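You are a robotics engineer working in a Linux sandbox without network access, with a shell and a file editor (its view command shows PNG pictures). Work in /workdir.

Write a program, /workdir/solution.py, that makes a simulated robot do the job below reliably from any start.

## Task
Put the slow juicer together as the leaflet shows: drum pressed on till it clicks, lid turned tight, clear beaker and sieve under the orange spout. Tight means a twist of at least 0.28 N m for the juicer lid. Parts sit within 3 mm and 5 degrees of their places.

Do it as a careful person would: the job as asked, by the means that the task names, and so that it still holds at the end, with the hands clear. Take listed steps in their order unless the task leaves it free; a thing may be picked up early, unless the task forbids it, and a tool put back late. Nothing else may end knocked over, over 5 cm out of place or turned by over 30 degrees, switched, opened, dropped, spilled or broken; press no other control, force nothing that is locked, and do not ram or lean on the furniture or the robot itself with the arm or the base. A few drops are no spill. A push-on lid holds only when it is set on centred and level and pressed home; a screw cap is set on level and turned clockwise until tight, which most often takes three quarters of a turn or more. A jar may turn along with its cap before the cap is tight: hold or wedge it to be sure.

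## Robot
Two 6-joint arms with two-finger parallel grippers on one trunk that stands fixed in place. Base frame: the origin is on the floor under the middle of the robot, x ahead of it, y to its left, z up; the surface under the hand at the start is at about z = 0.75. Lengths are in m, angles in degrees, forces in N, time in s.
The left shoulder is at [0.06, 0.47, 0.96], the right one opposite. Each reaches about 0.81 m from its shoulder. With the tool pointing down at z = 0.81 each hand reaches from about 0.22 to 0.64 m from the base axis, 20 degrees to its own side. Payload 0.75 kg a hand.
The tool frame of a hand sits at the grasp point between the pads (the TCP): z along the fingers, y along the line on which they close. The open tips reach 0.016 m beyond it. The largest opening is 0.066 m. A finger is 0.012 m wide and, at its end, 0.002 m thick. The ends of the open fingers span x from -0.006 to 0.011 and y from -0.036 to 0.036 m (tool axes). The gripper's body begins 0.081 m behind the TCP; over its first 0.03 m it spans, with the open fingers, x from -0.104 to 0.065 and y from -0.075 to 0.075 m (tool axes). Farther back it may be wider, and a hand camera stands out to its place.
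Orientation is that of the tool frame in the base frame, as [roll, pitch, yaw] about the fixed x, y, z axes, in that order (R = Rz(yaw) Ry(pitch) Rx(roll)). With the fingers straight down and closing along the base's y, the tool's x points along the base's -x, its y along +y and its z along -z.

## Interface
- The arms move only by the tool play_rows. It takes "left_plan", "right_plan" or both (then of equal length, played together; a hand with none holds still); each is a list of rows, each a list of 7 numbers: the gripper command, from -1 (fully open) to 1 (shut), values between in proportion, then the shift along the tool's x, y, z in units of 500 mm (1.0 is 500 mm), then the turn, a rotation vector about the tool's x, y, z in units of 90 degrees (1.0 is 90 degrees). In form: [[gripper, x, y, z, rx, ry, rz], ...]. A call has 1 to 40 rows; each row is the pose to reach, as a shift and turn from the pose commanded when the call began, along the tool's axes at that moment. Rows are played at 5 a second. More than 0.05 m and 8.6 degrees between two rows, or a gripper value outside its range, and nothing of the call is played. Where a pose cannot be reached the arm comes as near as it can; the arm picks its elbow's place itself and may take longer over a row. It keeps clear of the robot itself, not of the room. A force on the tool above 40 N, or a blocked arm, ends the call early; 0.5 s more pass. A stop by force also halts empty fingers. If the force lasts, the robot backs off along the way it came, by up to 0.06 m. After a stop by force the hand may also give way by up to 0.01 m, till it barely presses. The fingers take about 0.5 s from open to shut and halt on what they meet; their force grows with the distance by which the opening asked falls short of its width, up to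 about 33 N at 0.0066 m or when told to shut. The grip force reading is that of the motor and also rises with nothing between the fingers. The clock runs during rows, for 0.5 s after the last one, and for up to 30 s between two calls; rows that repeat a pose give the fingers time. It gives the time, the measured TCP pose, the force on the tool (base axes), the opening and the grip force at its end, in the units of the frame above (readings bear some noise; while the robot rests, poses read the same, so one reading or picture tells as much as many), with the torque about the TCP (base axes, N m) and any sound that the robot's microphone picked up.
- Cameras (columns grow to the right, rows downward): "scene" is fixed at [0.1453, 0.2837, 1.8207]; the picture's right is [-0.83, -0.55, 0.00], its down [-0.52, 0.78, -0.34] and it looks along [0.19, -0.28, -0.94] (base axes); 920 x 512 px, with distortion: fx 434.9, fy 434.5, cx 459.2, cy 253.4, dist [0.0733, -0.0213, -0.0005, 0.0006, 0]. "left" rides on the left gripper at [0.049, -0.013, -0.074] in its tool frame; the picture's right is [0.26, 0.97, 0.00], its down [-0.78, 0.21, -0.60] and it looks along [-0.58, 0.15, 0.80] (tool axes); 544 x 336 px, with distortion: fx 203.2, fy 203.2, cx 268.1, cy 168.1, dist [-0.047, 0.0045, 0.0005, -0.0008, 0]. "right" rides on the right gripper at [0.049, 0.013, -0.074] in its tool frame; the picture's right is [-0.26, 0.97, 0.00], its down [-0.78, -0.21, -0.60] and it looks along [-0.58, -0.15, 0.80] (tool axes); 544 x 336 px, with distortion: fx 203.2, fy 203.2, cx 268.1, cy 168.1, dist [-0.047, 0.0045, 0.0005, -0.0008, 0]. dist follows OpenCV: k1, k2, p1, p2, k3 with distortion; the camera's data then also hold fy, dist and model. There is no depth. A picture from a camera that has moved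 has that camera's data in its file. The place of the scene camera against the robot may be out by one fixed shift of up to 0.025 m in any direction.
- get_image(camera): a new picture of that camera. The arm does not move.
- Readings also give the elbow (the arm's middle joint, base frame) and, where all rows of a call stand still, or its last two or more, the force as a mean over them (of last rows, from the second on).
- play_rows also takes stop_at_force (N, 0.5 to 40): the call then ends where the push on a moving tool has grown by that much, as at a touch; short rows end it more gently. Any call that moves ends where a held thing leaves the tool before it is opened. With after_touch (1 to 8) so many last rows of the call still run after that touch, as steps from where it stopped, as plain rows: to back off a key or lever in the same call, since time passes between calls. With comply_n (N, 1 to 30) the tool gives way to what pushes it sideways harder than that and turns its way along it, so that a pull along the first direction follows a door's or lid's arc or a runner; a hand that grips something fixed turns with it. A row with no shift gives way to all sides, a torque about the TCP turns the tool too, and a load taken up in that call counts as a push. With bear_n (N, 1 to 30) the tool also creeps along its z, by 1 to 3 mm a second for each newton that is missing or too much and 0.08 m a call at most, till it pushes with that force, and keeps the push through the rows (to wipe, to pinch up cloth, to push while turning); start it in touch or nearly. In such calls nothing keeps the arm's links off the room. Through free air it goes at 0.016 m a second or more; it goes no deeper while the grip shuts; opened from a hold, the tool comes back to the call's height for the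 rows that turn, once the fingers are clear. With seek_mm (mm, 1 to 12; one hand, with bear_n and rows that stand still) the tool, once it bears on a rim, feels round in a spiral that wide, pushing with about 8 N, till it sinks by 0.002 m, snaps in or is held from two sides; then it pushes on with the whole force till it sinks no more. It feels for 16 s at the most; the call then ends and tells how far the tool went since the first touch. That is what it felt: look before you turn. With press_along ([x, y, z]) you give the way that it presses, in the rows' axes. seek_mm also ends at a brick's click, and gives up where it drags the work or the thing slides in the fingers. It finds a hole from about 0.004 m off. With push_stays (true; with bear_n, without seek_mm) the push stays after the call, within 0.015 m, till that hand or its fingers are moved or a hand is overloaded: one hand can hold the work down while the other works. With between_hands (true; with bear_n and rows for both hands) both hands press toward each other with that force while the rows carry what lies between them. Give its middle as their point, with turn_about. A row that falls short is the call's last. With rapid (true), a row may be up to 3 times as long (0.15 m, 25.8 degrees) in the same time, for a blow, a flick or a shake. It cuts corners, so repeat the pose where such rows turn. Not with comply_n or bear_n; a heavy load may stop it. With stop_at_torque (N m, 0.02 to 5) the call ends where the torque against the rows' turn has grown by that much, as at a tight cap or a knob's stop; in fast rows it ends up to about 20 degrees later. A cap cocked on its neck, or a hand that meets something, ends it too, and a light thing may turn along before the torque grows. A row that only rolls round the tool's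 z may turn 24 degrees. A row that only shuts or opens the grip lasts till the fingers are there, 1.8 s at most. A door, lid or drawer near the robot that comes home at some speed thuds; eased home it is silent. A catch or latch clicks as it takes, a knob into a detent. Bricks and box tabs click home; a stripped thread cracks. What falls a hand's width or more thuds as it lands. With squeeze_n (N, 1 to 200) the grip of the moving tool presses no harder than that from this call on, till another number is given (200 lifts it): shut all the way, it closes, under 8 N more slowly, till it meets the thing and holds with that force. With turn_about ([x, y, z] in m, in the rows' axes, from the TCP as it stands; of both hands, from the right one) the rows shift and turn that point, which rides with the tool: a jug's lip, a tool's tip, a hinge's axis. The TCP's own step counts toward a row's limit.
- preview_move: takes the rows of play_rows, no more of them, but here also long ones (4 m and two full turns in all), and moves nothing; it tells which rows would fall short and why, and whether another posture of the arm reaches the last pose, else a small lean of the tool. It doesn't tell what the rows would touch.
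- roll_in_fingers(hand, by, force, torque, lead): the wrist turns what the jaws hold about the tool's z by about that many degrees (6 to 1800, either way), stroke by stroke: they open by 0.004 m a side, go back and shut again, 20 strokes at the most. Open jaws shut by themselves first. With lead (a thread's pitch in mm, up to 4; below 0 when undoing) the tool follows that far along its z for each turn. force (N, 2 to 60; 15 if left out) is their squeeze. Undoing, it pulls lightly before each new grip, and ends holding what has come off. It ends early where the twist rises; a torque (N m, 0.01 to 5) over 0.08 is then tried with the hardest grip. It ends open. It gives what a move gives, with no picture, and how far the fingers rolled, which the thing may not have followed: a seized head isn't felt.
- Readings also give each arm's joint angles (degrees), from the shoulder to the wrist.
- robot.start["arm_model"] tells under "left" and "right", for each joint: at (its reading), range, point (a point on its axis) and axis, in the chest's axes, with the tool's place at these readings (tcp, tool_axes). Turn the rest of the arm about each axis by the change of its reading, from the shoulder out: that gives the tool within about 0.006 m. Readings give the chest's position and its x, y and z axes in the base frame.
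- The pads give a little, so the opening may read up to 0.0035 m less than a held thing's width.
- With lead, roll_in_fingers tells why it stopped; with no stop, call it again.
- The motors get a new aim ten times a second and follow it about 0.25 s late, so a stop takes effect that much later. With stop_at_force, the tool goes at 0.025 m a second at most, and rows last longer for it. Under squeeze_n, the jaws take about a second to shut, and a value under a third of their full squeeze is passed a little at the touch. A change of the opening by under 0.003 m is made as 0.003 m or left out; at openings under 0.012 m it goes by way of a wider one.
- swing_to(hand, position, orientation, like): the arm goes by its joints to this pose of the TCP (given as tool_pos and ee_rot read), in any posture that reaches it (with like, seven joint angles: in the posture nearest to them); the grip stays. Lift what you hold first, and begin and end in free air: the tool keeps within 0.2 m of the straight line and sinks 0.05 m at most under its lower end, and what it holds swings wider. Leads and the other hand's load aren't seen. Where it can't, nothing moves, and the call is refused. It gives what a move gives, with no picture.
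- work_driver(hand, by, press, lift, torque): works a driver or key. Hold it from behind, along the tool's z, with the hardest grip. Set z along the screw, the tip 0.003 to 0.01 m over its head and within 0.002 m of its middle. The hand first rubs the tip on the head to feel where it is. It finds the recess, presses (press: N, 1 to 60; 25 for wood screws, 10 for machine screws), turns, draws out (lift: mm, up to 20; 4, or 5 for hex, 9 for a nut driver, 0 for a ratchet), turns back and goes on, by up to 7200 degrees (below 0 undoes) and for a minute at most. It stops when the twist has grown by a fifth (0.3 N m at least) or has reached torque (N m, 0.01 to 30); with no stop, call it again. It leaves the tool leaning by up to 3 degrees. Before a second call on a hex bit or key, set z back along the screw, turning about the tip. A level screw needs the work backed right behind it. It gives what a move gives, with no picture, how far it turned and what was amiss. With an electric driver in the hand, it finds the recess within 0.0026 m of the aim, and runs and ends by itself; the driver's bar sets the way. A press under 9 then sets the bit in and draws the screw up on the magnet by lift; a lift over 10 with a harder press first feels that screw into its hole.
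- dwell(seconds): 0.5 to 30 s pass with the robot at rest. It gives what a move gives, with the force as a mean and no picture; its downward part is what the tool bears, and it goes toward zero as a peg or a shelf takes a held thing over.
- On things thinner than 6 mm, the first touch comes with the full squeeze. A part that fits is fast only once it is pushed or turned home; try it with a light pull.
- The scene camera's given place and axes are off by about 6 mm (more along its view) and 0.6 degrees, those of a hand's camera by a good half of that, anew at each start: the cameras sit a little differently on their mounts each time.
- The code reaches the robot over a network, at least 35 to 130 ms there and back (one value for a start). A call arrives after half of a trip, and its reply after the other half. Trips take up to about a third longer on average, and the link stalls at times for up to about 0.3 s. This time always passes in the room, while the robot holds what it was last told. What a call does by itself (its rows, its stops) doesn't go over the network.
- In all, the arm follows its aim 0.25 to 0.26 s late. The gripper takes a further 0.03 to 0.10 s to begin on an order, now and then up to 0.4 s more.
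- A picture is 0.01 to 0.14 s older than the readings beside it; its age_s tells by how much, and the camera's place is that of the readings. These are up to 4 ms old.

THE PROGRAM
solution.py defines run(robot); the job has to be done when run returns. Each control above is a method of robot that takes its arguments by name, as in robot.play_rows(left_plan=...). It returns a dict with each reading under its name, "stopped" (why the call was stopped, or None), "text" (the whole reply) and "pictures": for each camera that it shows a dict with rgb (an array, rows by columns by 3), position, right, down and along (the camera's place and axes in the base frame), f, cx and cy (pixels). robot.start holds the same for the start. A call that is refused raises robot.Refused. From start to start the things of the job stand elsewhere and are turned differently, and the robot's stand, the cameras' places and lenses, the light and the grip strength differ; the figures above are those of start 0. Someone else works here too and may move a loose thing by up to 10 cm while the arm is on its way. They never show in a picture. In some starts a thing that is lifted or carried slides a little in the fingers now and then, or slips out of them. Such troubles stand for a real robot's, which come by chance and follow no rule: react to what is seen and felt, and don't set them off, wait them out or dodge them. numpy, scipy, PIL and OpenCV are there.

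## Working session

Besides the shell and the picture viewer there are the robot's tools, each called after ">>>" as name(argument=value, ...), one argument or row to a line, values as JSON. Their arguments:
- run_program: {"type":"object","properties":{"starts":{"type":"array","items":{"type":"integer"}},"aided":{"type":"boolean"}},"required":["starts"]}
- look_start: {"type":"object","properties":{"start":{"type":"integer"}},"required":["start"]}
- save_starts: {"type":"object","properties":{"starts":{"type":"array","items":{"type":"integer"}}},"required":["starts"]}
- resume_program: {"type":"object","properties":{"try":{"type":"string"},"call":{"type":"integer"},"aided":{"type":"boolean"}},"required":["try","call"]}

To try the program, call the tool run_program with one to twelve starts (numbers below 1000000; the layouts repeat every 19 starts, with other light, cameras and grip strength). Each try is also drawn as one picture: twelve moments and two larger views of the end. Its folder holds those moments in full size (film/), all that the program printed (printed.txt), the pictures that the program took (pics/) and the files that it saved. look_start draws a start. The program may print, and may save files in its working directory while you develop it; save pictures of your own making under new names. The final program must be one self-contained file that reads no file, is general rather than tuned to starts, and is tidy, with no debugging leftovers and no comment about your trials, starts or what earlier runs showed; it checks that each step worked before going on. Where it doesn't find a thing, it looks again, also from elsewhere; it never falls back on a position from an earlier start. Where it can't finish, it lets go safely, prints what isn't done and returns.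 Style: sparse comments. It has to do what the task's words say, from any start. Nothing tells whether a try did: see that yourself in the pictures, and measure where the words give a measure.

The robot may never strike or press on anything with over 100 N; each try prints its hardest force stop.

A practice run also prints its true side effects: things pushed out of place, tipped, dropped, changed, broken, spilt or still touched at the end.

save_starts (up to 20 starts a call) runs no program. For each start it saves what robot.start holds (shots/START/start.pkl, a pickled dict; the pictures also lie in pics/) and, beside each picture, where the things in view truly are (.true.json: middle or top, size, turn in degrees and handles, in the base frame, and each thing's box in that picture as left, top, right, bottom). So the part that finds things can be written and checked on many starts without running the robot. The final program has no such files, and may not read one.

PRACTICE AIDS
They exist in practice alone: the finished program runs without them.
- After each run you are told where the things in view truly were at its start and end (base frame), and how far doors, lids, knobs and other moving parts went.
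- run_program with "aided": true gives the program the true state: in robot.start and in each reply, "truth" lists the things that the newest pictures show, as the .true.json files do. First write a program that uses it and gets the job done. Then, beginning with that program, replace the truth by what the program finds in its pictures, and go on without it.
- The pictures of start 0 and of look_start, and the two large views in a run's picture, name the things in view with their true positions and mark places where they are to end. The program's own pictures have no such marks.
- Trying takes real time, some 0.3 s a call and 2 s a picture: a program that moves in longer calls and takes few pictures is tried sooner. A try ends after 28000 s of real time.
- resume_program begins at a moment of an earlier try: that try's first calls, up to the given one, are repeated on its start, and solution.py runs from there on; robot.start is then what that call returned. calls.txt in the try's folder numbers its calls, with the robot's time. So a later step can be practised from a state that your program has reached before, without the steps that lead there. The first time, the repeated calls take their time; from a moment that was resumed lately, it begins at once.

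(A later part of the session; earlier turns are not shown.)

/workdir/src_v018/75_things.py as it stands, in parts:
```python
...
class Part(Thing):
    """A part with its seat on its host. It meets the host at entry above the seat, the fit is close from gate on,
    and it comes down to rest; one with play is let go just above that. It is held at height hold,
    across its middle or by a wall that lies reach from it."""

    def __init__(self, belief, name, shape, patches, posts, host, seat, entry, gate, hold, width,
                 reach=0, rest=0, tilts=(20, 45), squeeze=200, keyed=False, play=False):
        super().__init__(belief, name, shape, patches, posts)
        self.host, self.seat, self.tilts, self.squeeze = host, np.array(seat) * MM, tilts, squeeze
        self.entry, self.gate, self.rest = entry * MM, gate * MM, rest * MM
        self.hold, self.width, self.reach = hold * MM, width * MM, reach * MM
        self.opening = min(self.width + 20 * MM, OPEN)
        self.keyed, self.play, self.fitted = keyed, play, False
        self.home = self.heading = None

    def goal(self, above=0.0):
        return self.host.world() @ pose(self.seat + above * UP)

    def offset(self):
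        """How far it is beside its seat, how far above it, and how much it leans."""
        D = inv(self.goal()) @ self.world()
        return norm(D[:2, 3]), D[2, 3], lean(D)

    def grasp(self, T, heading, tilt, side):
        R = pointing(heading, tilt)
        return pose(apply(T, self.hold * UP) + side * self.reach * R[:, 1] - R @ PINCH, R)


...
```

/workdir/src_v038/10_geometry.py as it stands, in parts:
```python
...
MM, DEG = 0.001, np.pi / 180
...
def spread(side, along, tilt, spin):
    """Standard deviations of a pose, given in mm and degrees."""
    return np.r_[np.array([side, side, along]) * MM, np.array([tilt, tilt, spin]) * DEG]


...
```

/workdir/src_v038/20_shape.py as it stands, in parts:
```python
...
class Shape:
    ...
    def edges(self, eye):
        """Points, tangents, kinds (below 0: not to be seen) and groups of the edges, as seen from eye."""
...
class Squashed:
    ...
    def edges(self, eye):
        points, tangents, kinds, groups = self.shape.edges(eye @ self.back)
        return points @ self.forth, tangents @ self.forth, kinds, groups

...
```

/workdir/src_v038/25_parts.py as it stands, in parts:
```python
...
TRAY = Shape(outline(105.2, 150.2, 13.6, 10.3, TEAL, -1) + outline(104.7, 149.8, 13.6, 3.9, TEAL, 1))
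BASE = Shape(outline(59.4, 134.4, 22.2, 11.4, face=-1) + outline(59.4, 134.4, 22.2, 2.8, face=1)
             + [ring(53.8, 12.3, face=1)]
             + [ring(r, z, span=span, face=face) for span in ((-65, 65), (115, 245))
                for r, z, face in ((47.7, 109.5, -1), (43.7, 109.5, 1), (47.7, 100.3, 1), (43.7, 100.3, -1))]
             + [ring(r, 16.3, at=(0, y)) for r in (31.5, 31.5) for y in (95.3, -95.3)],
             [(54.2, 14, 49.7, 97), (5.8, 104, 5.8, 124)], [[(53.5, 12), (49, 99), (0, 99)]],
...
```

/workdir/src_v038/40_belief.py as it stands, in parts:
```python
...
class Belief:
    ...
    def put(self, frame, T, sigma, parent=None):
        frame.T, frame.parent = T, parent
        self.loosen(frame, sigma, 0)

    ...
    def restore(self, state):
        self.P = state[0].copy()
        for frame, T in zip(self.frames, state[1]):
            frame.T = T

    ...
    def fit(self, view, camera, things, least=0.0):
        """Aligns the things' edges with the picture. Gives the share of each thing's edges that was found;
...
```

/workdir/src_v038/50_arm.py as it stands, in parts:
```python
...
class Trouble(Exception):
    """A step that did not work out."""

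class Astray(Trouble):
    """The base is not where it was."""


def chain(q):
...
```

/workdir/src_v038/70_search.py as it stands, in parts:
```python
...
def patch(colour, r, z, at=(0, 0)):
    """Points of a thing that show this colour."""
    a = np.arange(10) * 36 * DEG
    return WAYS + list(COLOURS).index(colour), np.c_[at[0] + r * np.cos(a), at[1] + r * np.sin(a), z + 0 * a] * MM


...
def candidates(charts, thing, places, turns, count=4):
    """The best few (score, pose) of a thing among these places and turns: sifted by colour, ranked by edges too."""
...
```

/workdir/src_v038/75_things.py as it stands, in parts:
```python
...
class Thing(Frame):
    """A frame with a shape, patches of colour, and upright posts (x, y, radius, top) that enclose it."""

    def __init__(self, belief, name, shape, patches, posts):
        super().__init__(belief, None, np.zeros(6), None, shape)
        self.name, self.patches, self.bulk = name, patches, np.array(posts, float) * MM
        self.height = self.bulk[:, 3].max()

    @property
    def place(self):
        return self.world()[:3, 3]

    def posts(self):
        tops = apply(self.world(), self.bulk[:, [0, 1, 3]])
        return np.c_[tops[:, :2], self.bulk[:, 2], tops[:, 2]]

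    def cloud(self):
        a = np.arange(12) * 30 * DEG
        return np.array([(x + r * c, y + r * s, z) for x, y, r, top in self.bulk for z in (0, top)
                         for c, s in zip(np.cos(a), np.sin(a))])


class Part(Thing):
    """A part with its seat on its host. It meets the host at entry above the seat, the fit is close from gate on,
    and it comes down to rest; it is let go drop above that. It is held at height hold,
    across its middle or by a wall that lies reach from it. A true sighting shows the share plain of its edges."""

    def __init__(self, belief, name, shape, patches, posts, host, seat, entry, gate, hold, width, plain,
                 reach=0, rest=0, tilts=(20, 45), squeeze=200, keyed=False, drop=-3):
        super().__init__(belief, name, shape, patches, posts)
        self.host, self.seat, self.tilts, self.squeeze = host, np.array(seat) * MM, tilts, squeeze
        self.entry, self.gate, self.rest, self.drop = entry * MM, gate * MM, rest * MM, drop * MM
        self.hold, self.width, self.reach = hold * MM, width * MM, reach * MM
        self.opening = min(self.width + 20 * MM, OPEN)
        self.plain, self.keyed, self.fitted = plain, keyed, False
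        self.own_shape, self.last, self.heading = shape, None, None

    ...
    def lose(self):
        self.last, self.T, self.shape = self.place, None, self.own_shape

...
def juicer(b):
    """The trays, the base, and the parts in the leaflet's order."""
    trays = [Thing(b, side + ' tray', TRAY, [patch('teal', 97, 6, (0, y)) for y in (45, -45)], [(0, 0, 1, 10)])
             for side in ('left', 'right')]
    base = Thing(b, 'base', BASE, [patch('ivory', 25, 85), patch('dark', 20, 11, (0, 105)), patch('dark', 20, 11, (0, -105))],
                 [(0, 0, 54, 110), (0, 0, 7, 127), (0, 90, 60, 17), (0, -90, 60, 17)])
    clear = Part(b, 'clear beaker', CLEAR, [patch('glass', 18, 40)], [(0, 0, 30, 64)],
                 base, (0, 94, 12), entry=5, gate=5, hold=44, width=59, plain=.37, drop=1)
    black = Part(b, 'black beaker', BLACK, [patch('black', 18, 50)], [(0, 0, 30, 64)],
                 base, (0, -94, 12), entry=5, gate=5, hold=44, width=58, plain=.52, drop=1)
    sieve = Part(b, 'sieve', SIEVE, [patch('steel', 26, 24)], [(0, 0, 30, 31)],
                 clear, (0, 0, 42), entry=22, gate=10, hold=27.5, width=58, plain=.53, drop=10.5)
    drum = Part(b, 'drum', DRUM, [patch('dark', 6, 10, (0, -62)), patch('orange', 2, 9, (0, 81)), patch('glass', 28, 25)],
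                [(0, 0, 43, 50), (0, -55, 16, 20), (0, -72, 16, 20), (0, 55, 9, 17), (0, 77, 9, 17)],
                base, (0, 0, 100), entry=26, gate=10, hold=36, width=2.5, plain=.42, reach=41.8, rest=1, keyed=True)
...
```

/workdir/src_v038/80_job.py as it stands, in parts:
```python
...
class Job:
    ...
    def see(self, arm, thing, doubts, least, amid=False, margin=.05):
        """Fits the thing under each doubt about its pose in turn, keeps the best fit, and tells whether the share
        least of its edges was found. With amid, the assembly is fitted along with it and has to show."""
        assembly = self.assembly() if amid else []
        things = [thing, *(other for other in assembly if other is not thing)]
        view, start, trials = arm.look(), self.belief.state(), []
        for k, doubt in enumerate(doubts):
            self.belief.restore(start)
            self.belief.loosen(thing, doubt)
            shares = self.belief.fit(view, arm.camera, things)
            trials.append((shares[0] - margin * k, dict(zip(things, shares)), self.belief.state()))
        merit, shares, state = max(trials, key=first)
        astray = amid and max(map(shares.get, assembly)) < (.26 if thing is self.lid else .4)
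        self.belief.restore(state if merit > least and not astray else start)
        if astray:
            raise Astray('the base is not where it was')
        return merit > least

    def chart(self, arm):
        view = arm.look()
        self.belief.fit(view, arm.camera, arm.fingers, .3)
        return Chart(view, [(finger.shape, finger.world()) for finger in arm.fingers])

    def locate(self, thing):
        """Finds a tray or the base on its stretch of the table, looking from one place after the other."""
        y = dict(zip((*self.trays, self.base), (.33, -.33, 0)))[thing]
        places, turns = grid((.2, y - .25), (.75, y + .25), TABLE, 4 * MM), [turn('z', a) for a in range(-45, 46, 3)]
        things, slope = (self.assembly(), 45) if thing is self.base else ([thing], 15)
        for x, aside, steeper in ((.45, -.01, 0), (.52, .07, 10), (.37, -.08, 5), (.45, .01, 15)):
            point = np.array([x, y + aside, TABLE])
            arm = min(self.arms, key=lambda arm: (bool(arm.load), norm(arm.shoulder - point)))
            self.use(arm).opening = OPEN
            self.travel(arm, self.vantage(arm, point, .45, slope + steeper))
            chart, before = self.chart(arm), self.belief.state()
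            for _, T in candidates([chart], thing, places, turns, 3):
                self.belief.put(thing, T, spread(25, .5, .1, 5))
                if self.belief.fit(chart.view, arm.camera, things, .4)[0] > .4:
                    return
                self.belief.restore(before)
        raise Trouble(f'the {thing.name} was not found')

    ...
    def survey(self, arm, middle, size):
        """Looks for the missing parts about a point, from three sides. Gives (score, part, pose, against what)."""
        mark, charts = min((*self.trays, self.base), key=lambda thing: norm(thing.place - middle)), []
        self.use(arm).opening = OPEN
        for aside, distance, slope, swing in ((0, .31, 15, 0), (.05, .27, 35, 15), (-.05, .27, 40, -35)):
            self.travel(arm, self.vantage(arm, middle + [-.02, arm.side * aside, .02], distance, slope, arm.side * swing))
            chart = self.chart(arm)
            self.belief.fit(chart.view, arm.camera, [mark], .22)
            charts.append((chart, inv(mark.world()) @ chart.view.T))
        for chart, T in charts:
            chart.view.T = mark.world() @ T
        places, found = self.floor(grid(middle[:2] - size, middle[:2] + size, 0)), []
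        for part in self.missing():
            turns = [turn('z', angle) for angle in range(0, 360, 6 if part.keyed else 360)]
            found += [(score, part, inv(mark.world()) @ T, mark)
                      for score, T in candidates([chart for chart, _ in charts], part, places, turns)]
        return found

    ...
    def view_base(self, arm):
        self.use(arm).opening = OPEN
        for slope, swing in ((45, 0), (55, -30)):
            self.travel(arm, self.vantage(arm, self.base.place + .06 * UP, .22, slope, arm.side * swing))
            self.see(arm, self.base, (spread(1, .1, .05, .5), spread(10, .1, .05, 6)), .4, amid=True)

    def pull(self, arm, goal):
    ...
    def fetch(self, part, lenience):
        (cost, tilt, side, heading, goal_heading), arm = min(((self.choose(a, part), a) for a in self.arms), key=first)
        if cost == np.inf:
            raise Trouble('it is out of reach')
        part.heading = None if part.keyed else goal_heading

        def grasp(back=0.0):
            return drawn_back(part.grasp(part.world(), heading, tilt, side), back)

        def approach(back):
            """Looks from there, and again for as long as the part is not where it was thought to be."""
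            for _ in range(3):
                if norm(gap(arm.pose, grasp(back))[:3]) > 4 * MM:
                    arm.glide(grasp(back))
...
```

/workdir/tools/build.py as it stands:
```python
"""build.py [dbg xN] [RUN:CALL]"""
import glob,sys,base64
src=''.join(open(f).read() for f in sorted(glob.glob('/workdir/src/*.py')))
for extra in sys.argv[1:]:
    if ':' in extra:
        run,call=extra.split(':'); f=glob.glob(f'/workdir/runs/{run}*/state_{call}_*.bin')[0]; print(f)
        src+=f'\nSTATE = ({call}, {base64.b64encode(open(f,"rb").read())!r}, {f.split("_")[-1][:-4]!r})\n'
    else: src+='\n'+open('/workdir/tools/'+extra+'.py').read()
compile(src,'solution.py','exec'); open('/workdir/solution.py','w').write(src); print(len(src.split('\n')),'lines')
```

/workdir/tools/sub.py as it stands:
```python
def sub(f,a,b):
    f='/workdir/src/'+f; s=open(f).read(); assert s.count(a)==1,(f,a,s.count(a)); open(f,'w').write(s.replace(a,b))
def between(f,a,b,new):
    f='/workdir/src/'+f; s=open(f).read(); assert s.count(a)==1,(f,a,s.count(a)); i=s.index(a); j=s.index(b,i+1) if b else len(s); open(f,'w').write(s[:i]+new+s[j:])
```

```bash
cd /workdir/tools; cat > /tmp/e1.py <<'E'
from sub import *
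sub('75_things.py','''    """A frame with a shape, patches of colour, and upright posts (x, y, radius, top) that enclose it."""

    def __init__(self, belief, name, shape, patches, posts):
        super().__init__(belief, None, np.zeros(6), None, shape)
        self.name, self.patches, self.bulk = name, patches, np.array(posts, float) * MM
''','''    """A frame with a shape, patches of colour, and upright posts (x, y, radius, top) that enclose it.
    A true sighting shows the share plain of its edges."""

    def __init__(self, belief, name, shape, patches, posts, plain):
        super().__init__(belief, None, np.zeros(6), None, shape)
        self.name, self.patches, self.bulk, self.plain = name, patches, np.array(posts, float) * MM, plain
''')
sub('75_things.py',''' across its middle or by a wall that lies reach from it. A true sighting shows the share plain of its edges."""''',''' across its middle or by a wall that lies reach from it."""''')
sub('75_things.py','super().__init__(belief, name, shape, patches, posts)','super().__init__(belief, name, shape, patches, posts, plain)')
sub('75_things.py','self.plain, self.keyed, self.fitted = plain, keyed, False','self.keyed, self.fitted = keyed, False')
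between('75_things.py',"    trays = [Thing(","    clear = Part(",'''    trays = [Thing(b, side + ' tray', TRAY, [patch('teal', 97, 6, (0, y)) for y in (45, -45)], [(0, 0, 1, 10)], plain=.4)
             for side in ('left', 'right')]
    base = Thing(b, 'base', BASE, [*(patch('ivory', 15, z, (-20, 0)) for z in (40, 70)),
                                   *(patch('dark', 8, 11, (-45, y)) for y in (-115, -60, 60, 115))],
                 [(0, 0, 54, 110), (0, 0, 7, 127), (0, 90, 60, 17), (0, -90, 60, 17)], plain=.56)
''')
between('80_job.py',"            chart, before = self.chart(arm), self.belief.state()","        raise Trouble(f'the {thing.name} was not found')",'''            chart = self.chart(arm)
            trials = [(thing.plain, self.belief.state())]
            for _, T in candidates([chart], thing, places, turns, 3):
                self.belief.put(thing, T, spread(25, .5, .1, 5))
                trials.append((self.belief.fit(chart.view, arm.camera, things)[0], self.belief.state()))
                self.belief.restore(trials[0][1])
            share, state = max(trials, key=first)
            self.belief.restore(state)
            if share > thing.plain:
                return
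''')
sub('80_job.py','''            self.see(arm, self.base, (spread(1, .1, .05, .5), spread(10, .1, .05, 6)), .4, amid=True)
''','''            if not self.see(arm, self.base, (spread(1, .1, .05, .5), spread(10, .1, .05, 6)), self.base.plain - .05, amid=True):
                raise Astray
''')
sub('80_job.py',"raise Astray('the base is not where it was')","raise Astray")
sub('50_arm.py','''class Astray(Trouble):
    """The base is not where it was."""
''','''class Astray(Trouble):
    def __init__(self):
        super().__init__('the base is not where it was')
''')
E
cat sub.py; PYTHONPATH=. python3 /tmp/e1.py; cd ..; diff -r src_v038 src; python3 tools/build.py dbg x10 032_start53:220
```

```text
def sub(f,a,b):
    f='/workdir/src/'+f; s=open(f).read(); assert s.count(a)==1,(f,a,s.count(a)); open(f,'w').write(s.replace(a,b))
def between(f,a,b,new):
    f='/workdir/src/'+f; s=open(f).read(); assert s.count(a)==1,(f,a,s.count(a)); i=s.index(a); j=s.index(b,i+1) if b else len(s); open(f,'w').write(s[:i]+new+s[j:])
diff -r src_v038/50_arm.py src/50_arm.py
18c18,19
<     """The base is not where it was."""
---
>     def __init__(self):
>         super().__init__('the base is not where it was')
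diff -r src_v038/75_things.py src/75_things.py
6c6,7
<     """A frame with a shape, patches of colour, and upright posts (x, y, radius, top) that enclose it."""
---
>     """A frame with a shape, patches of colour, and upright posts (x, y, radius, top) that enclose it.
>     A true sighting shows the share plain of its edges."""
8c9
<     def __init__(self, belief, name, shape, patches, posts):
---
>     def __init__(self, belief, name, shape, patches, posts, plain):
10c11
<         self.name, self.patches, self.bulk = name, patches, np.array(posts, float) * MM
---
>         self.name, self.patches, self.bulk, self.plain = name, patches, np.array(posts, float) * MM, plain
30c31
<     across its middle or by a wall that lies reach from it. A true sighting shows the share plain of its edges."""
---
>     across its middle or by a wall that lies reach from it."""
34c35
<         super().__init__(belief, name, shape, patches, posts)
---
>         super().__init__(belief, name, shape, patches, posts, plain)
39c40
<         self.plain, self.keyed, self.fitted = plain, keyed, False
---
>         self.keyed, self.fitted = keyed, False
69c70
<     trays = [Thing(b, side + ' tray', TRAY, [patch('teal', 97, 6, (0, y)) for y in (45, -45)], [(0, 0, 1, 10)])
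---
>     trays = [Thing(b, side + ' tray', TRAY, [patch('teal', 97, 6, (0, y)) for y in (45, -45)], [(0, 0, 1, 10)], plain=.4)
71,72c72,74
<     base = Thing(b, 'base', BASE, [patch('ivory', 25, 85), patch('dark', 20, 11, (0, 105)), patch('dark', 20, 11, (0, -105))],
<                  [(0, 0, 54, 110), (0, 0, 7, 127), (0, 90, 60, 17), (0, -90, 60, 17)])
---
>     base = Thing(b, 'base', BASE, [*(patch('ivory', 15, z, (-20, 0)) for z in (40, 70)),
>                                    *(patch('dark', 8, 11, (-45, y)) for y in (-115, -60, 60, 115))],
>                  [(0, 0, 54, 110), (0, 0, 7, 127), (0, 90, 60, 17), (0, -90, 60, 17)], plain=.56)
diff -r src_v038/80_job.py src/80_job.py
107c107
<             raise Astray('the base is not where it was')
---
>             raise Astray
125c125,126
<             chart, before = self.chart(arm), self.belief.state()
---
>             chart = self.chart(arm)
>             trials = [(thing.plain, self.belief.state())]
128,130c129,134
<                 if self.belief.fit(chart.view, arm.camera, things, .4)[0] > .4:
<                     return
<                 self.belief.restore(before)
---
>                 trials.append((self.belief.fit(chart.view, arm.camera, things)[0], self.belief.state()))
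>                 self.belief.restore(trials[0][1])
>             share, state = max(trials, key=first)
>             self.belief.restore(state)
>             if share > thing.plain:
>                 return
193c197,198
<             self.see(arm, self.base, (spread(1, .1, .05, .5), spread(10, .1, .05, 6)), .4, amid=True)
---
>             if not self.see(arm, self.base, (spread(1, .1, .05, .5), spread(10, .1, .05, 6)), self.base.plain - .05, amid=True):
>                 raise Astray
/workdir/runs/032_start53/state_220_before_cage.bin
1675 lines
```

```bash
cd /workdir/tools; cat > /tmp/e2.py <<'E'
from sub import *
sub('80_job.py','''        if cost == np.inf:
            raise Trouble('it is out of reach')
''','''        if cost == np.inf:
            part.lose()
            raise Trouble('it is out of reach')
''')
E
PYTHONPATH=. python3 /tmp/e2.py; cd ..; python3 tools/build.py dbg x10 032_start53:220
```

```text
/workdir/runs/032_start53/state_220_before_cage.bin
1676 lines
```

>>> resume_program(
  try="032_start53",
  call=220,
  aided=true,
)

```text
start 53: the program ran to its end; ended at 1132 s after 366 calls; force stops 0; side effects: none; picture: runs/040_start53/film.png
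truly, at the start (base frame, m): slow juicer base middle [0.55, 0.005, 0.813], turned -90.0 degrees; green wiper cage middle [0.499, 0.208, 0.781], turned -90.0 degrees; clear juice beaker middle [0.387, 0.414, 0.786], turned -90.0 degrees; froth sieve middle [0.387, 0.32, 0.769], turned -90.0 degrees; orange seal middle [0.387, 0.238, 0.759], turned -90.0 degrees; cone strainer middle [0.493, -0.333, 0.786], turned -92.0 degrees; black pulp beaker middle [0.489, -0.427, 0.786], turned -92.0 degrees; brown auger middle [0.38, -0.212, 0.788], turned -92.0 degrees; cream feed cone middle [0.382, -0.305, 0.771], turned -92.0 degrees; black pusher middle [0.378, -0.399, 0.79], turned -92.0 degrees; juicing drum middle [0.499, 0.365, 0.779], turned -90.0 degrees; juicer lid middle [0.491, -0.223, 0.796], turned -92.0 degrees; right juicer tray middle [0.437, -0.315, 0.756], turned -92.0 degrees; left juicer tray middle [0.445, 0.31, 0.756], turned -90.0 degrees; bar spoon middle [0.575, -0.36, 0.754], turned 88.0 degrees; blue ice cream ball middle [0.663, -0.27, 0.779], turned -10.0 degrees
truly, at the end (base frame, m): slow juicer base middle [0.418, 0.003, 0.813], turned -84.0 degrees; green wiper cage middle [0.419, 0.002, 0.883], turned -101.0 degrees; clear juice beaker middle [0.408, 0.096, 0.794], turned -110.0 degrees; froth sieve middle [0.408, 0.096, 0.819], turned -95.0 degrees; cone strainer middle [0.419, 0.002, 0.888], turned -70.0 degrees; black pulp beaker middle [0.429, -0.09, 0.794], turned -43.0 degrees; brown auger middle [0.418, 0.003, 0.9], turned -83.0 degrees; cream feed cone middle [0.419, 0.003, 0.979], turned -43.0 degrees; black pusher middle [0.419, 0.004, 0.975], turned -73.0 degrees; juicing drum middle [0.418, 0.004, 0.875], turned -84.0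 degrees; juicer lid middle [0.418, 0.003, 0.932], turned 170.0 degrees; window handle middle [0.296, -0.749, 1.287], turned to 0.0 degrees (shut 0.0, open 90.0); right juicer tray middle [0.437, -0.315, 0.756], turned -92.0 degrees; left juicer tray middle [0.445, 0.31, 0.756], turned -90.0 degrees; paper straw middle [0.595, 0.63, 0.858], turned 145.0 degrees; paper straw middle [0.602, 0.636, 0.858], turned 134.0 degrees
truly, parts that move: window handle turns from 0 (shut) to 90 (open) degrees: 0 at the start, 0 to 0 on the way, 0 at the end
[232] CORRUPTED cage (0.05, 0.04)
[234] Cage: the base is not where it was.
[238] scene base [(np.float64(0.52), [420.0, 2.0], 6), (np.float64(0.33), [436.0, 22.0], 21), (np.float64(0.2), [476.0, 30.0], -3)]
[325] CORRUPTED strainer (-0.02, -0.06)
[326] Strainer: the base is not where it was.
[329] scene base [(np.float64(0.5), [420.0, 2.0], 6), (np.float64(0.29), [436.0, 22.0], 21), (np.float64(0.21), [744.0, -26.0], 0)]
[386] CORRUPTED lid (0.0, 0.06)
[388] Lid: the base is not where it was.
[392] scene base [(np.float64(0.42), [420.0, 2.0], 6), (np.float64(0.28), [740.0, -54.0], 3), (np.float64(0.27), [712.0, -198.0], -12)]
[479] The lid is tight: 1.02 N m after 96 degrees.
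[519] CORRUPTED pusher (0.04, -0.03)
[521] Pusher: the base is not where it was.
[524] scene base [(np.float64(0.42), [420.0, 2.0], 6), (np.float64(0.27), [732.0, -230.0], -9), (np.float64(0.26), [740.0, -42.0], 3)]
```

```bash
cd /workdir; rm -rf src_v040; cp -r src src_v040; python3 tools/build.py dbg; df -h /workdir | tail -1
```

```text
1658 lines
/dev/vda        252G  5.0G   77G   7% /
```

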